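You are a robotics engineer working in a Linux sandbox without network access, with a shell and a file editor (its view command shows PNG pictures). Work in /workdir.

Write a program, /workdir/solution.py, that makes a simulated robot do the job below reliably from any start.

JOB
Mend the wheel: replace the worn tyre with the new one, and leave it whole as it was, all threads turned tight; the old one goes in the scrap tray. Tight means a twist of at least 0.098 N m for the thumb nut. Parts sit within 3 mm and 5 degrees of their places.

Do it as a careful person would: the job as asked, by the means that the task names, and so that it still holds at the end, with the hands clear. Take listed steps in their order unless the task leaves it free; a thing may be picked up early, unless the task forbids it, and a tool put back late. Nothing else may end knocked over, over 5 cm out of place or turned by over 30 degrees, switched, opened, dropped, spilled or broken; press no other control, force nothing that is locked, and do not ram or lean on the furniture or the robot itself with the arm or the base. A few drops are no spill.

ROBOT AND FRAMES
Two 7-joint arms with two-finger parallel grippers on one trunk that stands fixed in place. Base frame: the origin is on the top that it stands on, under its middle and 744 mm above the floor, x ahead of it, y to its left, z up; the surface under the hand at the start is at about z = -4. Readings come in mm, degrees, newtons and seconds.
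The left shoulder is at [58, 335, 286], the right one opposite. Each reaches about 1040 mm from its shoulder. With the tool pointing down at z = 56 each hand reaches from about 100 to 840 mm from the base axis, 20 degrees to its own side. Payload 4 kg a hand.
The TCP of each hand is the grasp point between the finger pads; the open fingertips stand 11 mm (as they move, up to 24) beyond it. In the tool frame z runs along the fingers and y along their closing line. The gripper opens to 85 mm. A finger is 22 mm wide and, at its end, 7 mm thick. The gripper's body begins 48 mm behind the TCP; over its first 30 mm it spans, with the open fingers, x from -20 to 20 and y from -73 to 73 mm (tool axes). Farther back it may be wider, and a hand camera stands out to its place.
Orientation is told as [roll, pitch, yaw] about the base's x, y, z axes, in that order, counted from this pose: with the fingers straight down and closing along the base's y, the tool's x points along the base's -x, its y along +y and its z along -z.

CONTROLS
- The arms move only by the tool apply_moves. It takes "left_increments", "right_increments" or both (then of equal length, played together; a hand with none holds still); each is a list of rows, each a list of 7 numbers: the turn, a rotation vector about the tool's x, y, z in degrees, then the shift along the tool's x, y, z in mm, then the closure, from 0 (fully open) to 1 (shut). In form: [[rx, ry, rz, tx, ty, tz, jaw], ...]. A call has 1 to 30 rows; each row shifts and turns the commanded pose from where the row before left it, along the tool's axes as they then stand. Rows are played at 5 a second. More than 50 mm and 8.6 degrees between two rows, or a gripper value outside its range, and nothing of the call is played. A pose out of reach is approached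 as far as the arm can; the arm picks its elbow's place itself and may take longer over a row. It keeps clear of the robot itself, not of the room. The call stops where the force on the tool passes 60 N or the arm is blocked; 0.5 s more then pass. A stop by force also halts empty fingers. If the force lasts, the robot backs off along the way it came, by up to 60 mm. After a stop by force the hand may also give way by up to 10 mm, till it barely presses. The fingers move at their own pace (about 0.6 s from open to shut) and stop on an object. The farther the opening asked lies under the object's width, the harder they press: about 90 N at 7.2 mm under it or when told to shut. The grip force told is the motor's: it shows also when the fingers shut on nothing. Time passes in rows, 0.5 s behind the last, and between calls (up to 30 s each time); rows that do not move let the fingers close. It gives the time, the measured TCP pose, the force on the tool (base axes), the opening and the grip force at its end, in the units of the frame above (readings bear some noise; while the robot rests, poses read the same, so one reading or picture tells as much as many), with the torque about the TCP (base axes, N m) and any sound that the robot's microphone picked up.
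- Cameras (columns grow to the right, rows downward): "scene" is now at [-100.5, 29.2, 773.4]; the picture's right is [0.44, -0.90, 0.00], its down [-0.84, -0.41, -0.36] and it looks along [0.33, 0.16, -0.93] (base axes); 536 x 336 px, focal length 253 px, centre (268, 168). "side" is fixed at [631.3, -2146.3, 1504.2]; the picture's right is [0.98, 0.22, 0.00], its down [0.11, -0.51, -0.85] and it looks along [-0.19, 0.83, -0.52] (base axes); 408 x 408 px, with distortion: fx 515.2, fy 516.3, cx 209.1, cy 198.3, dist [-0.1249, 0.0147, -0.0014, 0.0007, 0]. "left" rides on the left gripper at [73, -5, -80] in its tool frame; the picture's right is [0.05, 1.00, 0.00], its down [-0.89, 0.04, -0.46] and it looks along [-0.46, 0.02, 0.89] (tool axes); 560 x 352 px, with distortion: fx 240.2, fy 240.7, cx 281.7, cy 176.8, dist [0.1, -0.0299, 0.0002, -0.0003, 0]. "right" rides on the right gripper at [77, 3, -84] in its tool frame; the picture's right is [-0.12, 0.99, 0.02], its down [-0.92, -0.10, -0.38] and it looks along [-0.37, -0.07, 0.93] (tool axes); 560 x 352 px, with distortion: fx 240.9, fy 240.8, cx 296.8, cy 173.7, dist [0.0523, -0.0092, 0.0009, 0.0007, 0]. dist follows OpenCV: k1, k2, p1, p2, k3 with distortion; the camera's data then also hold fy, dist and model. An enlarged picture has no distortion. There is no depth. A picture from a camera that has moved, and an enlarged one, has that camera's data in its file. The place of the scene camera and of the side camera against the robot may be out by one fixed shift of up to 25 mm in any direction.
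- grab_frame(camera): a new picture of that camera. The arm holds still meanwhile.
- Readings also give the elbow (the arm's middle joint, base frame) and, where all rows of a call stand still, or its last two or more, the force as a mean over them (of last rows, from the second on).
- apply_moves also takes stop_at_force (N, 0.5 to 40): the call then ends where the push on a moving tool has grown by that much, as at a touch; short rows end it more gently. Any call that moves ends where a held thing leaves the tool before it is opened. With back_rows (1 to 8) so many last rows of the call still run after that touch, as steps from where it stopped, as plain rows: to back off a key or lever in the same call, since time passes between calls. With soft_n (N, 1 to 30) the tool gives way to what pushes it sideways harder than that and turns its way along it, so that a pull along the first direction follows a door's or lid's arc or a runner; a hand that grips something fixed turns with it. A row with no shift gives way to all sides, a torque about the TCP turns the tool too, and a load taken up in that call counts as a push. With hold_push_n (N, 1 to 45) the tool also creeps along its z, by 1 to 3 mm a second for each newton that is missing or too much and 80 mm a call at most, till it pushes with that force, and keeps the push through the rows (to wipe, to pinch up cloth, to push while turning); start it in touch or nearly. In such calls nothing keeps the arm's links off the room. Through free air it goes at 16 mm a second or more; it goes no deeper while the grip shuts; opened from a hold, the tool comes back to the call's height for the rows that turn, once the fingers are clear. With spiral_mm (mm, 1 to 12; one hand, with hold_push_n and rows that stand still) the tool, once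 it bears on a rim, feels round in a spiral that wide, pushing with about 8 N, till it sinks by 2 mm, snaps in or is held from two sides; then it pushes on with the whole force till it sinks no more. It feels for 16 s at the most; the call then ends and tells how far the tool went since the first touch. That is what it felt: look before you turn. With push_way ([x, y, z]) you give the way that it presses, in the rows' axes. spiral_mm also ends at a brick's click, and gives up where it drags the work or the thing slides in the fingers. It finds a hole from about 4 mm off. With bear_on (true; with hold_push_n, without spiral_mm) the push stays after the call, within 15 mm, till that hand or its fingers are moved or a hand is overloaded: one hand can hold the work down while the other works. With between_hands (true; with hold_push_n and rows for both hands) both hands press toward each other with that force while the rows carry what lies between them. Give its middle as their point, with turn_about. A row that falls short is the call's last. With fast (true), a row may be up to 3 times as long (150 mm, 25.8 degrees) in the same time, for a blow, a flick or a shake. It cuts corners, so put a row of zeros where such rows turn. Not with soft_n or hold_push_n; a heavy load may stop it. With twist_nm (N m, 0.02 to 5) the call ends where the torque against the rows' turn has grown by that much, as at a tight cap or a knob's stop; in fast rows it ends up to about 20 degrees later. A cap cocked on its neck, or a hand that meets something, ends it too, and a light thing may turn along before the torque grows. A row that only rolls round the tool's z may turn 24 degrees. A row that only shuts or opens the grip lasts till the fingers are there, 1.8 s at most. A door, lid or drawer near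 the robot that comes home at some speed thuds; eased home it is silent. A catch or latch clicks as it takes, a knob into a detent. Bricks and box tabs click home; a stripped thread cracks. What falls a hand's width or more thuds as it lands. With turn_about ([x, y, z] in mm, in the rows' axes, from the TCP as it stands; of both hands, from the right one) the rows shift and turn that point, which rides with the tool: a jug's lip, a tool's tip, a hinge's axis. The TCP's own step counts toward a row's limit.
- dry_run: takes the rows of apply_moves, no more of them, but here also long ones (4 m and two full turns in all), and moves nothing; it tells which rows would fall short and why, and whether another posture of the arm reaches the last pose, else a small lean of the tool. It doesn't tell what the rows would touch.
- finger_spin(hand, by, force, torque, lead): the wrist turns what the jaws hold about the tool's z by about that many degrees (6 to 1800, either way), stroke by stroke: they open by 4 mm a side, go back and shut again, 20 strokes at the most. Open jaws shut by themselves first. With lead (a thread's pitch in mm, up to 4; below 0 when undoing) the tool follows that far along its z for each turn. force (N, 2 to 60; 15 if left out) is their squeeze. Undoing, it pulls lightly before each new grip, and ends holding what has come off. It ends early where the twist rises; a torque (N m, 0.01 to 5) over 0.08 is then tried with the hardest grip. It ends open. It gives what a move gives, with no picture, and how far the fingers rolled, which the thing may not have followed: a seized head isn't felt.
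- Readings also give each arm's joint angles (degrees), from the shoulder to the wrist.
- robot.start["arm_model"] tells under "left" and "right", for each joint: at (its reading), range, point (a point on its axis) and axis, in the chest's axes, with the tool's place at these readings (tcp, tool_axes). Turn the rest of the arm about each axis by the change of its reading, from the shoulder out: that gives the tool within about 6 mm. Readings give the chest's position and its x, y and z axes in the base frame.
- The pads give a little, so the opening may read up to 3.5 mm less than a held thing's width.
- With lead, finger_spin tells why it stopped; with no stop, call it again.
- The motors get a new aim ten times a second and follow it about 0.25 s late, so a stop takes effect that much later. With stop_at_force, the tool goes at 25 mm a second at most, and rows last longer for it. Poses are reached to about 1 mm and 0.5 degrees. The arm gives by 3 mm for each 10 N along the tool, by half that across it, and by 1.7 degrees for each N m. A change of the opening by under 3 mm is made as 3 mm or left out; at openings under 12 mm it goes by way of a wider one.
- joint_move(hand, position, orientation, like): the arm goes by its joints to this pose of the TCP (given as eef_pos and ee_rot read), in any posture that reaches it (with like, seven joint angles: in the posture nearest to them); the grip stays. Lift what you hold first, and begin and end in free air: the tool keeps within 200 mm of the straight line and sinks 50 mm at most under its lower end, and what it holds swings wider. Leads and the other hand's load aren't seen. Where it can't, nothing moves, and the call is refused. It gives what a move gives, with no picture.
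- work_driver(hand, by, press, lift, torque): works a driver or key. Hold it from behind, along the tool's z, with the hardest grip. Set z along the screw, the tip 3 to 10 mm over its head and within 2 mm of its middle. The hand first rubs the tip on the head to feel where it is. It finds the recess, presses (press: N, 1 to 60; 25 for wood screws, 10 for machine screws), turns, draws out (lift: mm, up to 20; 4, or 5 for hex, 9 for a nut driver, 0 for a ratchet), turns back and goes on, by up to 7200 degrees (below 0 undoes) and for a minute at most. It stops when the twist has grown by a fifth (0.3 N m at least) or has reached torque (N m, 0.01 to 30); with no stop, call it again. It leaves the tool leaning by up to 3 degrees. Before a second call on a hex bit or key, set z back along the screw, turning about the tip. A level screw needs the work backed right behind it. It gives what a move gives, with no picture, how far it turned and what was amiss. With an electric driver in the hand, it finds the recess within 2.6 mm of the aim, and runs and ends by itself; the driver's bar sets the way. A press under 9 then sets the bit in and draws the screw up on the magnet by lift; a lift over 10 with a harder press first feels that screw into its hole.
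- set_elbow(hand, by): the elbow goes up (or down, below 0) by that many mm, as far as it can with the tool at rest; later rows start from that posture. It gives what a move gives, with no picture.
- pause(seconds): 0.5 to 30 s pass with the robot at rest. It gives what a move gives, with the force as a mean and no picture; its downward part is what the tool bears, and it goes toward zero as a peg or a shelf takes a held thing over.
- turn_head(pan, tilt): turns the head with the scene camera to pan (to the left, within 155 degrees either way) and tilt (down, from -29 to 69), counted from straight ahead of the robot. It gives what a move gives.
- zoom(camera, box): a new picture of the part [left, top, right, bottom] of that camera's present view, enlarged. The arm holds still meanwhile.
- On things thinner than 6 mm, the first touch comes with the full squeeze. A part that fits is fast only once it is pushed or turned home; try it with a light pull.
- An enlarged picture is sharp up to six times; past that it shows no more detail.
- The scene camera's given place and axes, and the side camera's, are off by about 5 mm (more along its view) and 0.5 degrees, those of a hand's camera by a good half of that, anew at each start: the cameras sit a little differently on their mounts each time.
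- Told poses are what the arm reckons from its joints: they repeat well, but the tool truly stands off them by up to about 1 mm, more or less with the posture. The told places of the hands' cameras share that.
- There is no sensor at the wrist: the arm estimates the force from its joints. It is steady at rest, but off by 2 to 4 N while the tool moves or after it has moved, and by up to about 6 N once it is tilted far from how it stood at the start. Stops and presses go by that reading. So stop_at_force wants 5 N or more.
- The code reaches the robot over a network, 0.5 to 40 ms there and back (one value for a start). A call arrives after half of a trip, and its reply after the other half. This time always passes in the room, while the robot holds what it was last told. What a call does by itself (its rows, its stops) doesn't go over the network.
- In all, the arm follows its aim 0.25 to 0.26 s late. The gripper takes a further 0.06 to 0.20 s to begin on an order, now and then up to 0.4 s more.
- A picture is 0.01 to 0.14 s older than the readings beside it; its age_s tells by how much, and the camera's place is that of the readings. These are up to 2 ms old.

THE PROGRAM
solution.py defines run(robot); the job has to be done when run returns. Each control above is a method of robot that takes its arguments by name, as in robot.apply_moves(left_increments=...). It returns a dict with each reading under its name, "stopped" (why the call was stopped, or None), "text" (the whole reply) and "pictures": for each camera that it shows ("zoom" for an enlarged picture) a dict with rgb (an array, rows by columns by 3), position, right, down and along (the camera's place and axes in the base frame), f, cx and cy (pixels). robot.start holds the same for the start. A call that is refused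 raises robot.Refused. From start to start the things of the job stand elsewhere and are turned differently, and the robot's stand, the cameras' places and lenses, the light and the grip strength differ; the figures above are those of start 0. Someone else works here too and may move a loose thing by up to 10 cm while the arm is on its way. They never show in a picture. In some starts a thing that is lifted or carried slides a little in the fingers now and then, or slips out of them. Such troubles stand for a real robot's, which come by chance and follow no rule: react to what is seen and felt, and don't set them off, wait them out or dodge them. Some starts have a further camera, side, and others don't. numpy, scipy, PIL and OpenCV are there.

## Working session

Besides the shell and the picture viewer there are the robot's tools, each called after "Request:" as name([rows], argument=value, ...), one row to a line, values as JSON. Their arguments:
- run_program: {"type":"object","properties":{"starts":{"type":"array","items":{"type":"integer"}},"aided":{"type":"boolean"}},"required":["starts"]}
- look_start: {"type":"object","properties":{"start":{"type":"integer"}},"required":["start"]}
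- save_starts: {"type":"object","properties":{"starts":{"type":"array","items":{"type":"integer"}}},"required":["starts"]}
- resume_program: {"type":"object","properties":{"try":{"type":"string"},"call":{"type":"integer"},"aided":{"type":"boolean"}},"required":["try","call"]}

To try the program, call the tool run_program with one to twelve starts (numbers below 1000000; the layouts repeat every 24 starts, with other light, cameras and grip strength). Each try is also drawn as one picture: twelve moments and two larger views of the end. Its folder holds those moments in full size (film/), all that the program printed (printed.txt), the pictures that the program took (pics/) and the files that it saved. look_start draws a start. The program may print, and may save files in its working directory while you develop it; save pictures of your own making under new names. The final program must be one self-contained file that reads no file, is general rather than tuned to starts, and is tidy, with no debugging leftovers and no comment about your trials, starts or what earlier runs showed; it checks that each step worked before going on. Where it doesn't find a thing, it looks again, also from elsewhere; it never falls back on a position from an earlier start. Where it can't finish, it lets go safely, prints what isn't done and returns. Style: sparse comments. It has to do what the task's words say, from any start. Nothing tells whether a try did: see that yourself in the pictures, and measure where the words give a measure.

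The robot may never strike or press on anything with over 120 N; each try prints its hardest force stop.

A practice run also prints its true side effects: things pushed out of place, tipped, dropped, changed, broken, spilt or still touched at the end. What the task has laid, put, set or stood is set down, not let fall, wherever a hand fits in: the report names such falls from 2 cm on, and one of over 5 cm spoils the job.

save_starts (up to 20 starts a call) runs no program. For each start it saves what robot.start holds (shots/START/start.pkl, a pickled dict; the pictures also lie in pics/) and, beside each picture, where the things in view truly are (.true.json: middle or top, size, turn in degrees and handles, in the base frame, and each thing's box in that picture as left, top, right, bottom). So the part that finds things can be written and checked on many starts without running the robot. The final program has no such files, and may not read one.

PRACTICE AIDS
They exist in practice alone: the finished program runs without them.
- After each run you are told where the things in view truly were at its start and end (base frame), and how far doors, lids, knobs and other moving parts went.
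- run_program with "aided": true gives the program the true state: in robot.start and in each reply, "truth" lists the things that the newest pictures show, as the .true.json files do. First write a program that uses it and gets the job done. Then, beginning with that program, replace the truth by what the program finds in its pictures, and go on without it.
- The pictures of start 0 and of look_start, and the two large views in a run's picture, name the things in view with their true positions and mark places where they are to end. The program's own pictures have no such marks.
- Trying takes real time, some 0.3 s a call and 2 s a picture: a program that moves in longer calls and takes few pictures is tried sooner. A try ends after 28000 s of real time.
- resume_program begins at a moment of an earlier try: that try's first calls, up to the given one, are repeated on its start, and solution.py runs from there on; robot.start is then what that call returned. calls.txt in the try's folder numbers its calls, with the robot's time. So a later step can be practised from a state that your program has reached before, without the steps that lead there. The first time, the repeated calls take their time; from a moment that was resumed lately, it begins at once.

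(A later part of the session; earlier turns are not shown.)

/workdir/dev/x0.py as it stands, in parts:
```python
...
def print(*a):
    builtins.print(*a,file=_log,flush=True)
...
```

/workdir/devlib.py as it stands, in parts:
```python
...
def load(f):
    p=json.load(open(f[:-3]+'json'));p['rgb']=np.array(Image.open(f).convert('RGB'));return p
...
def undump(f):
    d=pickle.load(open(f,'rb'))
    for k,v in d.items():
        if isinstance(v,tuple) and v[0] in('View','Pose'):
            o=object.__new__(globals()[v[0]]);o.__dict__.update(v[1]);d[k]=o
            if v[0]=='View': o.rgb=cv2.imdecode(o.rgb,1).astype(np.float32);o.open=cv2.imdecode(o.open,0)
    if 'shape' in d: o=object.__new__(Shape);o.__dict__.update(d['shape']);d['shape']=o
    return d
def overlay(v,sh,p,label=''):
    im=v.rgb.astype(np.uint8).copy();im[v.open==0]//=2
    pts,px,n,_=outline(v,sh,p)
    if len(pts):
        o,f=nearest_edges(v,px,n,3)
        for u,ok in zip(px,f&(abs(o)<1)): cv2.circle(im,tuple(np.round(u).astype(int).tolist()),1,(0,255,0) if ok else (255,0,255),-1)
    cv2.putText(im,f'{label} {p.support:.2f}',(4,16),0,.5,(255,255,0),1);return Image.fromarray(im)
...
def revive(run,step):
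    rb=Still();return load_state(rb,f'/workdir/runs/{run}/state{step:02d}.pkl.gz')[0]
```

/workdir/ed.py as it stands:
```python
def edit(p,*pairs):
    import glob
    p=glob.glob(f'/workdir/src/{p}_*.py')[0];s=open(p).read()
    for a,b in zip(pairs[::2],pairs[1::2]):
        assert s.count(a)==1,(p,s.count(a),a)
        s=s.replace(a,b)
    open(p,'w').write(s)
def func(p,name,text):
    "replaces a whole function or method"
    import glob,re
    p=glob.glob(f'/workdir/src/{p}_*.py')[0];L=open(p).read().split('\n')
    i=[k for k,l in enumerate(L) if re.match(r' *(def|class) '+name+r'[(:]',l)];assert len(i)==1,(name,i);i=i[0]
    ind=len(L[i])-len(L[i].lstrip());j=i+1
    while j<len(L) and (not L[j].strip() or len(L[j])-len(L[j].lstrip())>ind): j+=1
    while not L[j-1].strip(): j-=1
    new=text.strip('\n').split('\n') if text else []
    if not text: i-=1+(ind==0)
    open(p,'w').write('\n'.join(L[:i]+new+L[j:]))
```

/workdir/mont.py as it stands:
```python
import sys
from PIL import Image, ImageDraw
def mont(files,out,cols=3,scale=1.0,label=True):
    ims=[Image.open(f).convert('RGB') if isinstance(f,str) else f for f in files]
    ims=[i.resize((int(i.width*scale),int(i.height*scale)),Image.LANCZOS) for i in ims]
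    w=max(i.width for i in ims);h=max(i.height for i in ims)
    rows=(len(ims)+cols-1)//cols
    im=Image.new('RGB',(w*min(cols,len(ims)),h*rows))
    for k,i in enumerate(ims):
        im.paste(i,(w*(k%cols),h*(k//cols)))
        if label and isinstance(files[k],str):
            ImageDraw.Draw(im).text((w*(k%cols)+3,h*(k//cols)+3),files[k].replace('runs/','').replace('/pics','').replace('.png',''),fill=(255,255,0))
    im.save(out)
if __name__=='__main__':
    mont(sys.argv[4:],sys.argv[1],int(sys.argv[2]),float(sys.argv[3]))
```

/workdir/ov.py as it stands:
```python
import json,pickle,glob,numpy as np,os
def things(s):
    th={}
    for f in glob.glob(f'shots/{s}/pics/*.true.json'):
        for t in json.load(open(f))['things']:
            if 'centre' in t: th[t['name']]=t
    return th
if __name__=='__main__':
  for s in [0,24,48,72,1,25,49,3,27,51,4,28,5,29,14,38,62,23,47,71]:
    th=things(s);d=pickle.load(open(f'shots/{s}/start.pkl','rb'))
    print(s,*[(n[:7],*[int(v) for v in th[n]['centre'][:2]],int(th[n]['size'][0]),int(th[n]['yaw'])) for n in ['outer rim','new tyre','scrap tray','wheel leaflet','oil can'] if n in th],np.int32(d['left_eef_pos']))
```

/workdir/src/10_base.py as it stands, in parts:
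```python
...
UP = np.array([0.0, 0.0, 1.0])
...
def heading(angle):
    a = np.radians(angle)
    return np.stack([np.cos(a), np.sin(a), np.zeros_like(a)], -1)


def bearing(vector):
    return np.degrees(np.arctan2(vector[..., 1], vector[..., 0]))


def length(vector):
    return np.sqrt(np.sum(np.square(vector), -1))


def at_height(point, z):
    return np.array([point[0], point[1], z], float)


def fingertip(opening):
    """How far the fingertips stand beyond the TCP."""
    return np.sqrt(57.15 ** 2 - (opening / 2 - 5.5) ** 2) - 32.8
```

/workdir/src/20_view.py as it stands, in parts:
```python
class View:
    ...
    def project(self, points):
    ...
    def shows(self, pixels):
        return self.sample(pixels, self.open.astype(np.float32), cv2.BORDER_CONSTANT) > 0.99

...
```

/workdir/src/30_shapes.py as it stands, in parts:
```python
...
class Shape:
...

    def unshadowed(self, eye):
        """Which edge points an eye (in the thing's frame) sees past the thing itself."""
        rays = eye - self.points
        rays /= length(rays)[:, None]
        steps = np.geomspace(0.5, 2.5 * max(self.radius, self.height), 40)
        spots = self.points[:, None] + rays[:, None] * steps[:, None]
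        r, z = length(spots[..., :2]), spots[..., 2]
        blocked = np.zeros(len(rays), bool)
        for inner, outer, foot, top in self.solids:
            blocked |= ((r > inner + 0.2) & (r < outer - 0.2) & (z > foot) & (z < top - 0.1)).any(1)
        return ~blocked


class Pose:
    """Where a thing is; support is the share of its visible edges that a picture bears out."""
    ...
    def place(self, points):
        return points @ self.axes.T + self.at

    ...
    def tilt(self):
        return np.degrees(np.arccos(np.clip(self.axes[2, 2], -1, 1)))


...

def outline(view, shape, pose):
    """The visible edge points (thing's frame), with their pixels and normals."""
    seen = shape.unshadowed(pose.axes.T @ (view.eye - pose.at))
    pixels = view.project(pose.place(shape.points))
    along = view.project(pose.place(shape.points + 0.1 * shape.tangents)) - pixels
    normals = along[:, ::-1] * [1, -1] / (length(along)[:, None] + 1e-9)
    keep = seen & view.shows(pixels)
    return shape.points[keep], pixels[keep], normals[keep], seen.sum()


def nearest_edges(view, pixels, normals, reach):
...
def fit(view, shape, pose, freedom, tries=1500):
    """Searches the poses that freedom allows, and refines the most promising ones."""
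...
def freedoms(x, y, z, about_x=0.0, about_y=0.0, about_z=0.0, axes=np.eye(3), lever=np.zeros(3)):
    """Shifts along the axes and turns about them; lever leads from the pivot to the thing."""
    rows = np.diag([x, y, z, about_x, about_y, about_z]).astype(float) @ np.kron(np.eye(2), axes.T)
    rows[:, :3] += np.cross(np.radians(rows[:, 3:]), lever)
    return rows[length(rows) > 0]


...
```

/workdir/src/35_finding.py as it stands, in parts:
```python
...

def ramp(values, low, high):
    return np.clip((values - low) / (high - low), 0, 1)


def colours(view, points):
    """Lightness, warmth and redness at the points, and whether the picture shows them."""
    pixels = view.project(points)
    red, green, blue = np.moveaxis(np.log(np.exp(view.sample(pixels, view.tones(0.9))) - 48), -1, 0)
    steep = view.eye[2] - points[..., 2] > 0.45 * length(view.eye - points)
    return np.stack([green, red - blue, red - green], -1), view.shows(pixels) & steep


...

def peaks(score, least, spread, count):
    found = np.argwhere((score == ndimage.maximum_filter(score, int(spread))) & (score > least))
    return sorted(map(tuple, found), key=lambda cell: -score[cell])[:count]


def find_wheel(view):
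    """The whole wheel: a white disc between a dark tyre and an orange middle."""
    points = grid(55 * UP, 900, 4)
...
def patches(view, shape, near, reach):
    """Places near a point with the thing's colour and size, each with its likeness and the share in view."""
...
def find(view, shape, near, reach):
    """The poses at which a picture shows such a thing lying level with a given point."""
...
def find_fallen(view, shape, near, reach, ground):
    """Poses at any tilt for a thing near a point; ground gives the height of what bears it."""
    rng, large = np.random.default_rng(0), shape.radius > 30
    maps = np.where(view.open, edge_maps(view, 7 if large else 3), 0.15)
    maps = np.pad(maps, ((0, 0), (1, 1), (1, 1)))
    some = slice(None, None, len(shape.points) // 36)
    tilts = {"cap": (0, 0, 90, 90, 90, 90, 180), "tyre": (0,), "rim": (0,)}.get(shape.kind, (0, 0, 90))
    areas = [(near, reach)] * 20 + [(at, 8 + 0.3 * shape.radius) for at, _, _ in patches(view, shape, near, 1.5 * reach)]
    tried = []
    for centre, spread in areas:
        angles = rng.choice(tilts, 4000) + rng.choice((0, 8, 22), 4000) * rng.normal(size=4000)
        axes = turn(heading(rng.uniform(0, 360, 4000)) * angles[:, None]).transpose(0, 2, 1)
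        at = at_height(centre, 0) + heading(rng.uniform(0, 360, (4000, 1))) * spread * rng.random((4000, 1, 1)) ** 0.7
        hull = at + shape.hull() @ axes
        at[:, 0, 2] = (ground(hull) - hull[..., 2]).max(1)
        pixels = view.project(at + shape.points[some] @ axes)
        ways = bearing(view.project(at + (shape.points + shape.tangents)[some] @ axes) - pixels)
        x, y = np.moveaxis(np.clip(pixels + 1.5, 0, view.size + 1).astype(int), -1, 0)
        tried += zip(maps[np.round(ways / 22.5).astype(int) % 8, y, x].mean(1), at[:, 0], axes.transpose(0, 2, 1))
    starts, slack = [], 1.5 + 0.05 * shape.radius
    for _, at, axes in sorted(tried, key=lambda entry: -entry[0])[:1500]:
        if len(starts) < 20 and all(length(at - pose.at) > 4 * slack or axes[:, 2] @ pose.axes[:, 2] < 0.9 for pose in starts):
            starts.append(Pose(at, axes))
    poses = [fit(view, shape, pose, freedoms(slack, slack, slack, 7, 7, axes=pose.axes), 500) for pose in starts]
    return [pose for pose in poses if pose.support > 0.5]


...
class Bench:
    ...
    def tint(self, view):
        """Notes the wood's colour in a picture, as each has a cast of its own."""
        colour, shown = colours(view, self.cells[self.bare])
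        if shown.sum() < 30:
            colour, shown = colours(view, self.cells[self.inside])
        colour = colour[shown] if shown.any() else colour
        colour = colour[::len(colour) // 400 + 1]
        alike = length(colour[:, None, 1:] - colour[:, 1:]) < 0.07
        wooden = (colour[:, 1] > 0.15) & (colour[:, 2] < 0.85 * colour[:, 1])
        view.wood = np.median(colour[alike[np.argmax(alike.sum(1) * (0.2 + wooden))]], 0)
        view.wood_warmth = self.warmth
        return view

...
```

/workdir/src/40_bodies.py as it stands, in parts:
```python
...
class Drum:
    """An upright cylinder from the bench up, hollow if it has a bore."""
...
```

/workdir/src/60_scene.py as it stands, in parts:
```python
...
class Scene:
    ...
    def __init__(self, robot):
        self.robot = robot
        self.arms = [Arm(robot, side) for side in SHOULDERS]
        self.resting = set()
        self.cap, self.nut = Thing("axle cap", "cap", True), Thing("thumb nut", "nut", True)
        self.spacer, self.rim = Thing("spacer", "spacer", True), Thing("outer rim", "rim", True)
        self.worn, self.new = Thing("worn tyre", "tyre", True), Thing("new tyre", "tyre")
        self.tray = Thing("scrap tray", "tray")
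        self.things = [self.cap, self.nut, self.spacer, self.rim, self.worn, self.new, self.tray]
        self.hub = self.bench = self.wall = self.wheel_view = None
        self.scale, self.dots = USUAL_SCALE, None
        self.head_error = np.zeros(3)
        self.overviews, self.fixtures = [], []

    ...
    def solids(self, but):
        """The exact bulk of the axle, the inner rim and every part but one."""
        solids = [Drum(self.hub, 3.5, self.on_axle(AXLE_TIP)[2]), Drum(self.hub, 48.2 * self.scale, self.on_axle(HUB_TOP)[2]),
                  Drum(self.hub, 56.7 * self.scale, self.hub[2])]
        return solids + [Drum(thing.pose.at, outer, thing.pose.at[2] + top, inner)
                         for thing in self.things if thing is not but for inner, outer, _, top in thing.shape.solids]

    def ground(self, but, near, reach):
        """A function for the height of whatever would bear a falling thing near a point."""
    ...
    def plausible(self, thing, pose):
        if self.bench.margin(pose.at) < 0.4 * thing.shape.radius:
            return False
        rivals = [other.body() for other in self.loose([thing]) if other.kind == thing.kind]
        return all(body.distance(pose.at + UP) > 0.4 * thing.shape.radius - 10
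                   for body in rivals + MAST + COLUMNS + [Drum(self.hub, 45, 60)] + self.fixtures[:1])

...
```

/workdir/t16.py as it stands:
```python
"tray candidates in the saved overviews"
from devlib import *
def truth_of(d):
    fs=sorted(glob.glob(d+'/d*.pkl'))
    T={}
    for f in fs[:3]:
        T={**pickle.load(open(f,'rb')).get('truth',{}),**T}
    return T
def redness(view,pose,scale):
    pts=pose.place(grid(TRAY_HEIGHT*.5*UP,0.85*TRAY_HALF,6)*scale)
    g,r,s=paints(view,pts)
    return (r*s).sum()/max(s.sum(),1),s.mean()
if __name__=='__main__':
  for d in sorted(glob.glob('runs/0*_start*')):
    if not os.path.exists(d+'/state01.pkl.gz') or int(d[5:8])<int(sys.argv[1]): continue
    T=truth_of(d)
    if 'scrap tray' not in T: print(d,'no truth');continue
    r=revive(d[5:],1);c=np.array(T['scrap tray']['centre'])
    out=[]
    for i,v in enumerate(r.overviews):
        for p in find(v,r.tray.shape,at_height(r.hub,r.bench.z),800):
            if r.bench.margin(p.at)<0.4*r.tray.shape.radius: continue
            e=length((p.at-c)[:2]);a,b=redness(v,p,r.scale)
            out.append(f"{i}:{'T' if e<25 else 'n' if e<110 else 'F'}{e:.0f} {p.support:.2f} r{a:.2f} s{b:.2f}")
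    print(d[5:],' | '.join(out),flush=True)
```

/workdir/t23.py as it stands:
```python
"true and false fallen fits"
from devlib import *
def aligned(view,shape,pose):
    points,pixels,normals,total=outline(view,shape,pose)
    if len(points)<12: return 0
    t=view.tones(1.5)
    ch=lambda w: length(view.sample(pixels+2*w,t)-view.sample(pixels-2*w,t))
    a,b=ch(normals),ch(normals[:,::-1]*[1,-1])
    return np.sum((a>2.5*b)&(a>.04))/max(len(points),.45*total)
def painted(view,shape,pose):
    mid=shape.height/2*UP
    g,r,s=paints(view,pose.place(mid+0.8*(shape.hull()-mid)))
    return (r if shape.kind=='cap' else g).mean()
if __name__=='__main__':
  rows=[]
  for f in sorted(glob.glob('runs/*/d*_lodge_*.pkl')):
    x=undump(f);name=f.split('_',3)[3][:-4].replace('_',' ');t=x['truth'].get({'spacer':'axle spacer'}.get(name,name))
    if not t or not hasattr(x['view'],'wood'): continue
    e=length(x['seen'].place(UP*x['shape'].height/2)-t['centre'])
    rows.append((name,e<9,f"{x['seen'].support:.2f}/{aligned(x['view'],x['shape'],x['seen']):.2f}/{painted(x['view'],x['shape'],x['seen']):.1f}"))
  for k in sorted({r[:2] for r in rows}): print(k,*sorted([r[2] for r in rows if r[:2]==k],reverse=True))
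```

```bash
cd /workdir && cat > t24.py <<'E'
from t23 import *
ims=[]
for f in sorted(glob.glob('runs/*/d*_lodge_[as]*.pkl')):
    x=undump(f)
    if x['seen'].support>.78 and hasattr(x['view'],'wood'): ims.append(overlay(x['view'],x['shape'],x['seen'],f[14:24]+f" p{painted(x['view'],x['shape'],x['seen']):.1f}"))
mont(ims[:20],'m.png',5,.5)
E
python3 t24.py
```

```text
(no output)
```

View /workdir/m.png

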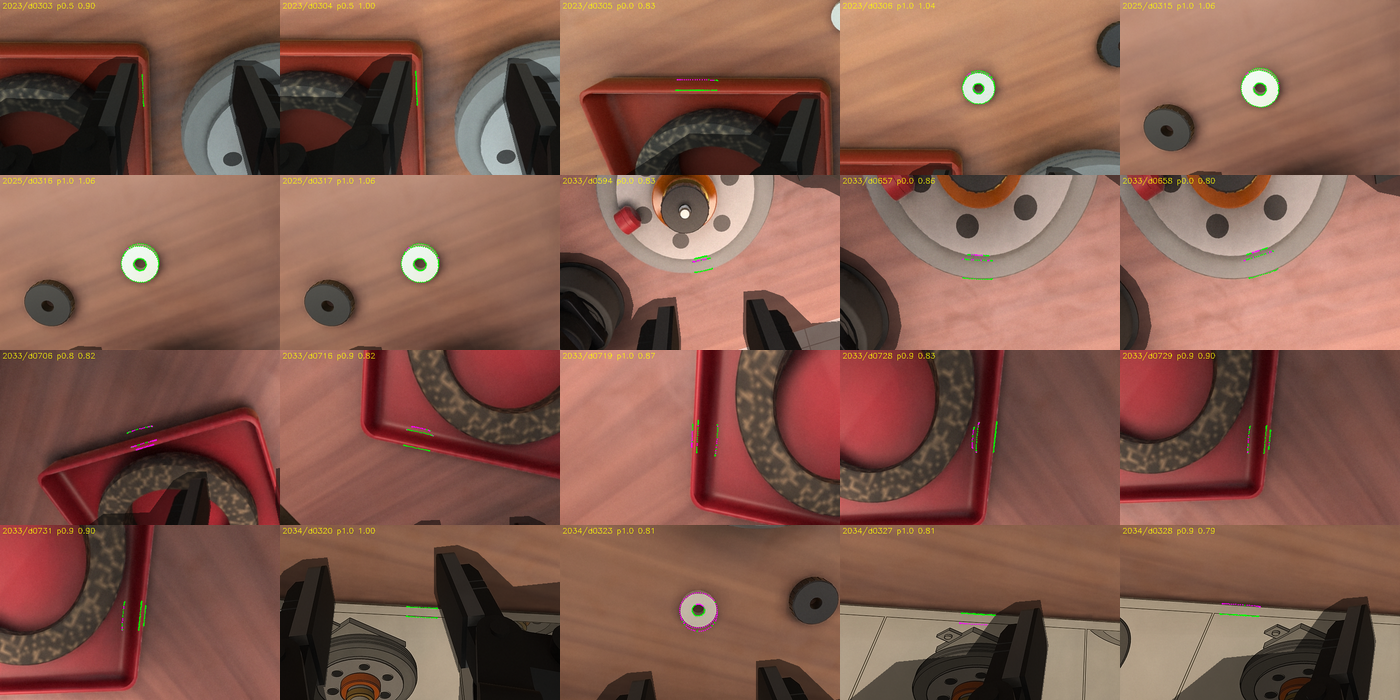

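```bash
cd /workdir && cat > t25.py <<'E'
from devlib import *
ims=[]
for f in sorted(glob.glob('runs/04*/d*_fallen_spacer.pkl'))+['runs/042_start2026/'+x for x in os.listdir('runs/042_start2026') if 'fallen' in x]:
    x=undump(f);v=x['view'];sh=x['shape'];c=np.array(x['truth']['axle spacer' if sh.kind=='spacer' else 'outer rim']['centre']);near=x['near']
    print(f,near,c,v.wood,v.wood_warmth)
    slack=2+.07*sh.radius
    for at,l,s in patches(v,sh,near,170):
        p=fit(v,sh,Pose(at),freedoms(slack,slack,1.5),500);print('   ',at-c,round(l,2),round(s,2),p.at-c,round(p.support,2))
        if length((at-c)[:2])<20:
            im=overlay(v,sh,p);u=v.project(c);k=45 if sh.kind=='spacer' else 110;ims.append(im.crop((u[0]-k,u[1]-k,u[0]+k,u[1]+k)).resize((270,270)))
mont(ims,'m.png',5,1)
E
python3 t25.py
```

```text
runs/042_start2023/d0302_fallen_spacer.pkl [304.58  21.12  -6.63] [305.  22.  -2.] [4.83 0.52 0.42] 0.5399993
    [ -21.26 -110.48   -4.63] 1.0 1.0 [ -18.32 -109.85   -1.98] 0.38
    [ -20.49 -111.25   -4.63] 1.0 1.0 [ -18.01 -109.44   -1.15] 0.42
    [ -20.49 -110.48   -4.63] 1.0 1.0 [ -18.05 -109.33   -1.07] 0.41
    [ -20.49 -109.71   -4.63] 1.0 1.0 [ -18.81 -110.27   -3.16] 0.35
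runs/042_start2025/d0314_fallen_spacer.pkl [ -33.23 -161.43   -7.49] [ -34. -162.   -3.] [4.75 0.51 0.34] 0.42735815
    [ -2.33 -74.6   -4.49] 1.0 1.0 [ -0.86 -72.73  -2.79] 0.42
    [ -2.33 -73.82  -4.49] 1.0 1.0 [ -1.15 -71.86  -1.11] 0.42
    [ -1.55 -75.37  -4.49] 1.0 1.0 [ -0.96 -72.44  -2.27] 0.43
    [ -1.55 -74.6   -4.49] 1.0 1.0 [ -0.95 -72.39  -2.16] 0.42
runs/043_start2034/d0319_fallen_spacer.pkl [287.34 214.76  -2.78] [286. 214.   1.] [4.72 0.46 0.23] 0.4816423
    [-36.6   74.3   -3.78] 1.0 1.0 [-35.4   72.64  -1.08] 0.43
    [-35.82  73.53  -3.78] 1.0 1.0 [-35.6   72.19  -0.2 ] 0.45
    [-35.82  74.3   -3.78] 1.0 1.0 [-35.31  72.9   -1.5 ] 0.42
    [-35.05  73.53  -3.78] 1.0 1.0 [-35.55  72.18  -0.24] 0.45
runs/043_start2034/d0326_fallen_spacer.pkl [362.24 286.59   6.12] [286. 214.   1.] [4.72 0.46 0.23] 0.4816423
    [-37.56  71.04   5.12] 1.0 1.0 [-36.81  70.41   6.13] 0.27
    [-37.56  71.81   5.12] 1.0 1.0 [-37.02  70.31   7.43] 0.27
    [-36.79  70.26   5.12] 1.0 1.0 [-37.73  69.81   5.15] 0.3
    [-36.79  71.04   5.12] 1.0 1.0 [-37.23  70.16   8.94] 0.3
runs/042_start2026/d0296_fallen_outer_rim.pkl [196.25 259.45  -4.62] [196. 257.   8.] [5.07 0.15 0.07] 0.49369693Traceback (most recent call last):
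  File "/workdir/t25.py", line 11, in <module>
    mont(ims,'m.png',5,1)
    ~~~~^^^^^^^^^^^^^^^^^
  File "/workdir/mont.py", line 6, in mont
    w=max(i.width for i in ims);h=max(i.height for i in ims)
ValueError: max() iterable argument is empty
```

View /workdir/m.png

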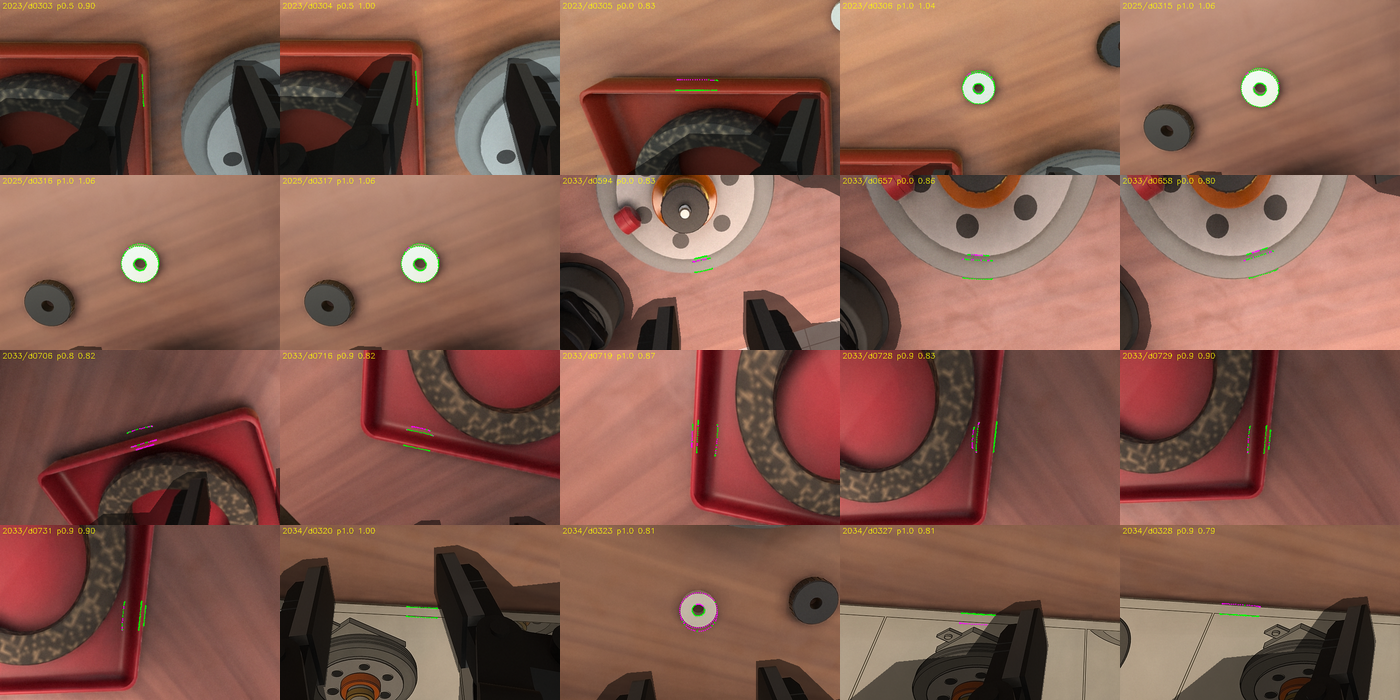

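```bash
cd /workdir && cat > t26.py <<'E'
from devlib import *
x=undump('runs/042_start2026/d0296_fallen_outer_rim.pkl');v=x['view'];r=revive('042_start2026',7)
im=v.rgb.astype(np.uint8).copy();im[v.open==0]//=2
c,s=colours(v,r.bench.cells[r.bench.bare]);c=c[s]
pl=np.zeros((352,352,3),np.uint8)
for _,w,rr in c: pl[int(np.clip(300-rr*250,0,351)),int(np.clip(50+w*250,0,351))]=255
cv2.line(pl,(50,300),(350,45),(0,255,0));Image.fromarray(np.hstack([im,pl])).save('m.png')
print(r.bench.warmth,[o.wood for o in r.overviews])
for d in sorted(glob.glob('runs/0*_start*')):
    if not os.path.exists(d+'/state01.pkl.gz') or int(d[5:8])<35: continue
    r=revive(d[5:],1);print(d[14:],round(r.bench.warmth,2),r.overviews[0].wood[1:],r.overviews[4].wood[1:],end=' | ')
E
python3 t26.py
```

```text
0.49369693 [array([4.91, 0.61, 0.5 ], dtype=float32), array([4.88, 0.6 , 0.5 ], dtype=float32), array([5.03, 0.6 , 0.49], dtype=float32), array([4.87, 0.61, 0.5 ], dtype=float32), array([5.02, 0.5 , 0.35], dtype=float32)]
14 0.55 [0.59 0.28] [0.78 0.37] | 20 0.81 [0.75 0.28] [0.78 0.23] | 22 0.62 [0.65 0.35] [0.68 0.21] | 23 0.65 [0.75 0.25] [0.7  0.25] | 26 0.56 [0.71 0.46] [0.62 0.41] | 27 0.42 [0.56 0.2 ] [0.59 0.19] | 28 1.08 [1.27 0.37] [1.16 0.33] | 30 0.41 [0.5  0.35] [0.4  0.26] | 35 0.87 [0.92 0.25] [1.05 0.21] | 37 0.61 [0.75 0.4 ] [0.77 0.4 ] | 41 0.75 [0.78 0.35] [0.85 0.35] | 5 0.67 [0.71 0.24] [0.71 0.19] | 2016 0.52 [0.61 0.4 ] [0.66 0.47] | 2017 0.49 [0.46 0.18] [0.62 0.18] | 2018 0.63 [0.59 0.27] [0.77 0.42] | 2019 0.48 [0.59 0.3 ] [0.68 0.34] | 2020 0.52 [0.53 0.19] [0.53 0.21] | 2021 0.62 [0.7  0.22] [0.6  0.16] | 2022 0.5 [0.5  0.23] [0.58 0.28] | 2023 0.54 [0.48 0.27] [0.71 0.41] | 2024 0.56 [0.59 0.3 ] [0.63 0.33] | 2025 0.43 [0.47 0.3 ] [0.55 0.32] | 2026 0.49 [0.61 0.5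 ] [0.5  0.35] | 2027 0.51 [0.43 0.33] [0.49 0.26] | 2028 0.6 [0.65 0.25] [0.54 0.1 ] | 2029 0.48 [0.43 0.21] [0.48 0.24] | 2030 0.57 [0.59 0.15] [1.   0.23] | 2031 0.77 [0.72 0.22] [1.03 0.4 ] | 2032 0.56 [0.64 0.36] [0.69 0.47] | 2033 0.34 [0.5  0.39] [0.54 0.34] | 2034 0.48 [0.7  0.42] [0.56 0.28] | 2035 0.66 [0.73 0.3 ] [0.65 0.28] | 2036 0.6 [0.68 0.39] [0.39 0.22] | 2037 0.64 [0.68 0.15] [0.69 0.11] | 2038 0.86 [0.88 0.35] [0.84 0.27] | 2039 0.52 [0.56 0.18] [0.55 0.16] | 
```

View /workdir/m.png

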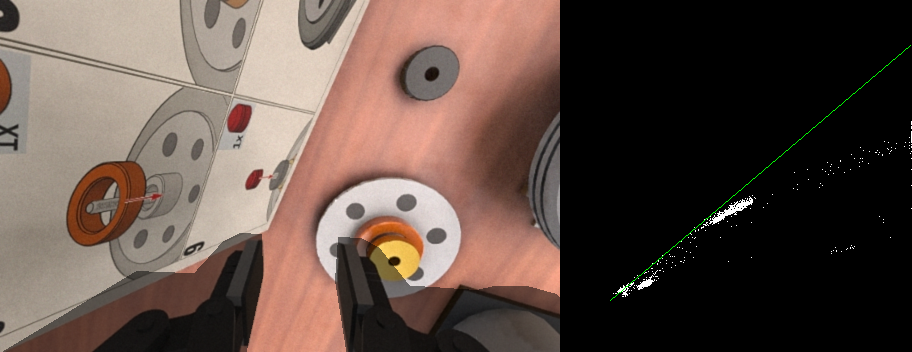

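```bash
cd /workdir && python3 - <<'E'
from ed import *
edit(35,"wooden = (colour[:, 1] > 0.15)","wooden = (colour[:, 1] > 0.28)")
func(35,'peaks','''
def peaks(score, least, spread, count):
    """The middles of a map's highest summits."""
    summits, total = ndimage.label((score > ndimage.maximum_filter(score, int(spread)) - 0.005) & (score > least), np.ones((3, 3)))
    cells = np.round(ndimage.center_of_mass(summits > 0, summits, range(1, total + 1))).astype(int)
    return sorted(map(tuple, cells), key=lambda cell: -score[cell])[:count]
''')
func(30,'unshadowed','''
    def edges(self, eye):
        """The edge points and tangents that an eye (in the thing's frame) sees past the thing itself."""
        rays = eye - self.points
        rays /= length(rays)[:, None]
        steps = np.geomspace(0.5, 2.5 * max(self.radius, self.height), 40)
        spots = self.points[:, None] + rays[:, None] * steps[:, None]
        r, z = length(spots[..., :2]), spots[..., 2]
        seen = np.ones(len(rays), bool)
        for inner, outer, foot, top in self.solids:
            seen &= ~((r > inner + 0.2) & (r < outer - 0.2) & (z > foot) & (z < top - 0.1)).any(1)
        flanks = self.flanks(eye, int(22 * ramp(length(eye[:2]) / length(eye), 0.75, 0.95)))
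        return np.vstack([self.points[seen], flanks]), np.vstack([self.tangents[seen], 0 * flanks + UP])

    def flanks(self, eyes, count):
        """Points on the two lines along which a small part's side turns away from each eye."""
        heights = np.linspace(1.5, self.solids[0, 3] - 1.5, count) if self.radius < 30 else np.zeros(0)
        angles = bearing(eyes)[..., None] + np.repeat([90, -90], len(heights))
        return self.radius * heading(angles) + np.tile(heights, 2)[:, None] * UP
''')
func(30,'outline','''
def outline(view, shape, pose):
    """The visible edge points (thing's frame), with their pixels and normals."""
    points, tangents = shape.edges(pose.axes.T @ (view.eye - pose.at))
    pixels = view.project(pose.place(points))
    along = view.project(pose.place(points + 0.1 * tangents)) - pixels
    normals = along[:, ::-1] * [1, -1] / (length(along)[:, None] + 1e-9)
    shown = view.shows(pixels)
    return points[shown], pixels[shown], normals[shown], len(points)
''')
func(35,'ramp','')
edit(10,'''def fingertip(''','''def ramp(values, low, high):
    return np.clip((values - low) / (high - low), 0, 1)


def fingertip(''')
edit(35,'''        pixels = view.project(at + shape.points[some] @ axes)
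        ways = bearing(view.project(at + (shape.points + shape.tangents)[some] @ axes) - pixels)
''','''        flanks = shape.flanks(np.sum((view.eye - at) * axes, -1), 8) @ axes
        pixels = view.project(at + np.hstack([shape.points[some] @ axes, flanks]))
        ways = bearing(view.project(at + np.hstack([(shape.points + shape.tangents)[some] @ axes, flanks + axes[:, 2:]])) - pixels)
''')
E
cat > t27.py <<'E'
from t23 import *
import time
for f in sorted(glob.glob('runs/04*/d*_fallen_[sa]*.pkl'))[:10]:
    x=undump(f);v=x['view'];sh=x['shape'];c=np.array(x['truth']['axle spacer' if sh.kind=='spacer' else 'axle cap']['centre']);near=x['near']
    r=revive(f.split('/')[1],8)
    for t,(n,at,ax,m) in zip(r.things,x['scene']): t.pose=Pose(at,ax);t.mounted=m
    th=r.spacer if sh.kind=='spacer' else r.cap;t0=time.time()
    P=find_fallen(v,sh,at_height(near,r.bench.z),119,r.ground(th,near,180))
    print(f[5:],round(time.time()-t0,1),*[f"{length(p.place(UP*sh.height/2)-c):.0f}:{p.support:.2f}/{p.tilt():.0f}/{painted(v,sh,p):.1f}" for p in sorted(P,key=lambda p:-p.support)[:7]])
E
python3 t27.py
```

```text
042_start2023/d0302_fallen_spacer.pkl 1.9 3:1.00/158/1.0 1:1.00/172/1.0 1:0.97/8/1.0 1:0.91/16/1.0 4:0.89/150/1.0 2:0.88/23/1.0 7:0.70/17/1.0
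042_start2025/d0314_fallen_spacer.pkl 1.9 1:1.00/18/1.0 1:1.00/167/1.0 1:0.89/9/1.0 3:0.85/18/1.0 2:0.84/6/1.0 5:0.82/38/1.0 7:0.73/42/1.0
043_start2033/d0592_fallen_axle_cap.pkl 2.0 6:0.70/162/1.0 3:0.63/5/0.9 76:0.55/5/0.0 77:0.51/10/0.0 111:0.51/77/0.0
043_start2033/d0606_fallen_axle_cap.pkl 1.8 99:0.60/73/0.0 19:0.57/5/0.0 92:0.56/118/0.0 72:0.56/99/0.0 80:0.53/96/0.0 79:0.52/68/0.0 72:0.52/85/0.0
043_start2033/d0619_fallen_axle_cap.pkl 2.0 98:0.70/101/0.0 88:0.69/104/0.0 74:0.63/103/0.0 57:0.62/82/0.0 94:0.61/105/0.0 104:0.60/102/0.0 45:0.57/99/0.0
043_start2033/d0630_fallen_axle_cap.pkl 2.0 91:0.67/101/0.0 82:0.65/101/0.0 33:0.60/105/0.0 55:0.60/105/0.0 75:0.60/99/0.0 100:0.56/78/0.0 104:0.55/106/0.0
043_start2033/d0641_fallen_axle_cap.pkl 2.2 57:0.63/107/0.0 104:0.62/101/0.0 82:0.59/79/0.0 83:0.58/100/0.0 102:0.58/79/0.0 127:0.57/75/0.0 13:0.55/164/0.2
043_start2033/d0654_fallen_axle_cap.pkl 2.1 81:0.67/101/0.0 91:0.66/102/0.0 84:0.64/101/0.0 18:0.64/12/0.2 14:0.63/14/0.1 63:0.62/100/0.0 76:0.58/79/0.0
043_start2033/d0665_fallen_axle_cap.pkl 2.1 3:0.89/89/0.9 91:0.66/101/0.0 101:0.62/102/0.0 4:0.61/95/1.0 104:0.60/101/0.0 82:0.60/101/0.0 82:0.59/79/0.0
043_start2033/d0676_fallen_axle_cap.pkl 2.1 3:0.87/90/1.0 3:0.74/105/1.0 5:0.71/79/0.8 32:0.61/108/0.0 107:0.60/106/0.0 55:0.60/107/0.0 3:0.60/175/0.9
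```

```bash
cd /workdir && for n in "new tyre" "outer rim" spacer "thumb nut" "axle cap" "worn tyre" "scrap tray"; do echo "$n: $(cat runs/0{24,35,42,43}_*/log.txt | grep "^spot $n \[" | sed 's/.*\] \([0-9.]*\) \(ERR.*\|-\)$/\1/' | sort -n | head -14 | tr '\n' ' ')"; done; cat > t28.py <<'E'
from t16 import *
for d in sorted(glob.glob('runs/0*_start*')):
    if not os.path.exists(d+'/state01.pkl.gz') or int(d[5:8])<18: continue
    T={}
    for f in sorted(glob.glob(d+'/d*.pkl'))[:9]: T={**pickle.load(open(f,'rb')).get('truth',{}),**T}
    if 'scrap tray' not in T or 'new tyre' not in T: continue
    r=revive(d[5:],1);out=[];Drum.bore=-np.inf
    for th in (r.new,r.tray):
        c=np.array(T[th.name]['centre'])
        P=[(length((p.at-c)[:2]),p.support) for v in r.overviews for p in find(v,th.shape,at_height(r.hub,r.bench.z),800) if r.plausible(th,p)]
        b=max([(s,e) for e,s in P if e<30],default=(0,0))
        out.append(f"{b[0]:.2f}({b[1]:.0f})/{max([s for e,s in P if e>=30],default=0):.2f}")
    print(d[14:],*out,end=' | ',flush=True)
E
timeout 570 python3 t28.py
```

```text
new tyre: 0.51 0.78 0.8 0.8 0.8 0.84 0.85 0.86 0.86 0.86 0.87 0.87 0.87 0.87 
outer rim: 0.63 0.76 0.76 0.78 0.8 0.81 0.81 0.81 0.82 0.82 0.82 0.82 0.82 0.82 
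spacer: 0.83 0.85 0.87 0.87 0.88 0.88 0.88 0.88 0.88 0.89 0.89 0.9 0.9 0.91 
thumb nut: 0.84 0.86 0.88 0.88 0.89 0.89 0.91 0.91 0.92 0.92 0.92 0.92 0.92 0.92 
axle cap: 0.66 0.85 0.9 0.91 0.92 0.92 0.94 0.94 0.94 0.95 0.96 0.96 0.96 0.96 
worn tyre: 
scrap tray: 0.49 0.53 0.53 0.53 0.54 0.55 0.59 0.63 0.65 0.67 0.67 0.69 0.69 0.7 
0 1.00(2)/0.00 0.99(6)/0.00 | 1 1.00(2)/0.00 1.00(2)/0.00 | 10 0.99(3)/0.00 0.93(10)/0.55 | 11 0.99(1)/0.00 0.95(4)/0.00 | 12 1.00(3)/0.00 0.99(1)/0.55 | 3 0.97(2)/0.00 0.88(16)/0.49 | 4 1.00(10)/0.00 0.92(2)/0.00 | 6 1.00(2)/0.00 0.94(4)/0.49 | 7 1.00(4)/0.00 0.99(15)/0.00 | 8 0.96(4)/0.00 0.98(10)/0.00 | 9 0.97(4)/0.00 0.92(6)/0.64 | 0 1.00(2)/0.00 0.99(5)/0.00 | 1 1.00(6)/0.00 1.00(4)/0.00 | 10 0.99(2)/0.00 0.93(13)/0.52 | 14 0.99(2)/0.00 0.91(4)/0.55 | 15 1.00(7)/0.00 0.90(6)/0.46 | 16 0.98(2)/0.00 0.96(1)/0.00 | 18 1.00(5)/0.00 1.00(4)/0.52 | 19 1.00(4)/0.60 0.99(5)/0.50 | 20 1.00(4)/0.00 0.94(20)/0.00 | 21 1.00(7)/0.00 0.88(6)/0.00 | 5 1.00(3)/0.00 0.98(4)/0.00 | 9 0.97(14)/0.00 0.92(6)/0.63 | 14 1.00(3)/0.00 0.92(4)/0.00 | 20 1.00(3)/0.00 0.98(6)/0.00 | 22 0.99(3)/0.00 0.96(5)/0.50 | 23 1.00(6)/0.00 0.85(16)/0.00 | 26 0.99(0)/0.00 1.00(14)/0.00 | 27 0.96(1)/0.00 0.95(4)/0.49 | 28 0.99(8)/0.00 0.94(10)/0.00 | 30 1.00(3)/0.00 0.97(6)/0.48 | 35 0.98(2)/0.00 0.93(7)/0.00 | 37 1.00(0)/0.00 0.98(2)/0.63 | 41 1.00(10)/0.00 0.90(7)/0.00 | 5 1.00(5)/0.00 0.99(4)/0.00 | 2016 1.00(5)/0.58 0.93(6)/0.00 | 2017 1.00(5)/0.00 1.00(3)/0.45 | 2018 0.99(4)/0.00 1.00(12)/0.00 | 2019 0.96(3)/0.00 0.88(1)/0.45 | 2020 1.00(7)/0.00 0.91(6)/0.00 | 2021 1.00(5)/0.00 0.95(2)/0.00 | 2022 1.00(4)/0.00 0.96(4)/0.48 | 2023 1.00(2)/0.00 0.98(5)/0.00 | 2024 0.99(4)/0.00 0.99(7)/0.00 | 2025 0.98(4)/0.46 0.96(11)/0.00 | 2026 1.00(3)/0.00 0.95(13)/0.47 | 2027 0.98(2)/0.00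 0.95(10)/0.00 | 2028 1.00(21)/0.00 0.92(10)/0.69 | 2029 1.00(4)/0.00 0.97(3)/0.54 | 2030 0.87(8)/0.00 0.96(2)/0.00 | 2031 1.00(17)/0.00 0.94(3)/0.47 | 2032 0.99(4)/0.55 0.95(3)/0.00 | 2033 1.00(2)/0.00 0.86(7)/0.00 | 2034 1.00(4)/0.00 1.00(10)/0.50 | 2035 0.99(2)/0.00 0.98(11)/0.52 | 2036 0.99(2)/0.00 0.92(19)/0.00 | 2037 1.00(1)/0.00 0.87(13)/0.54 | 2038 0.99(6)/0.00 0.92(1)/0.00 | 2039 1.00(10)/0.00 0.96(0)/0.50 | 
```

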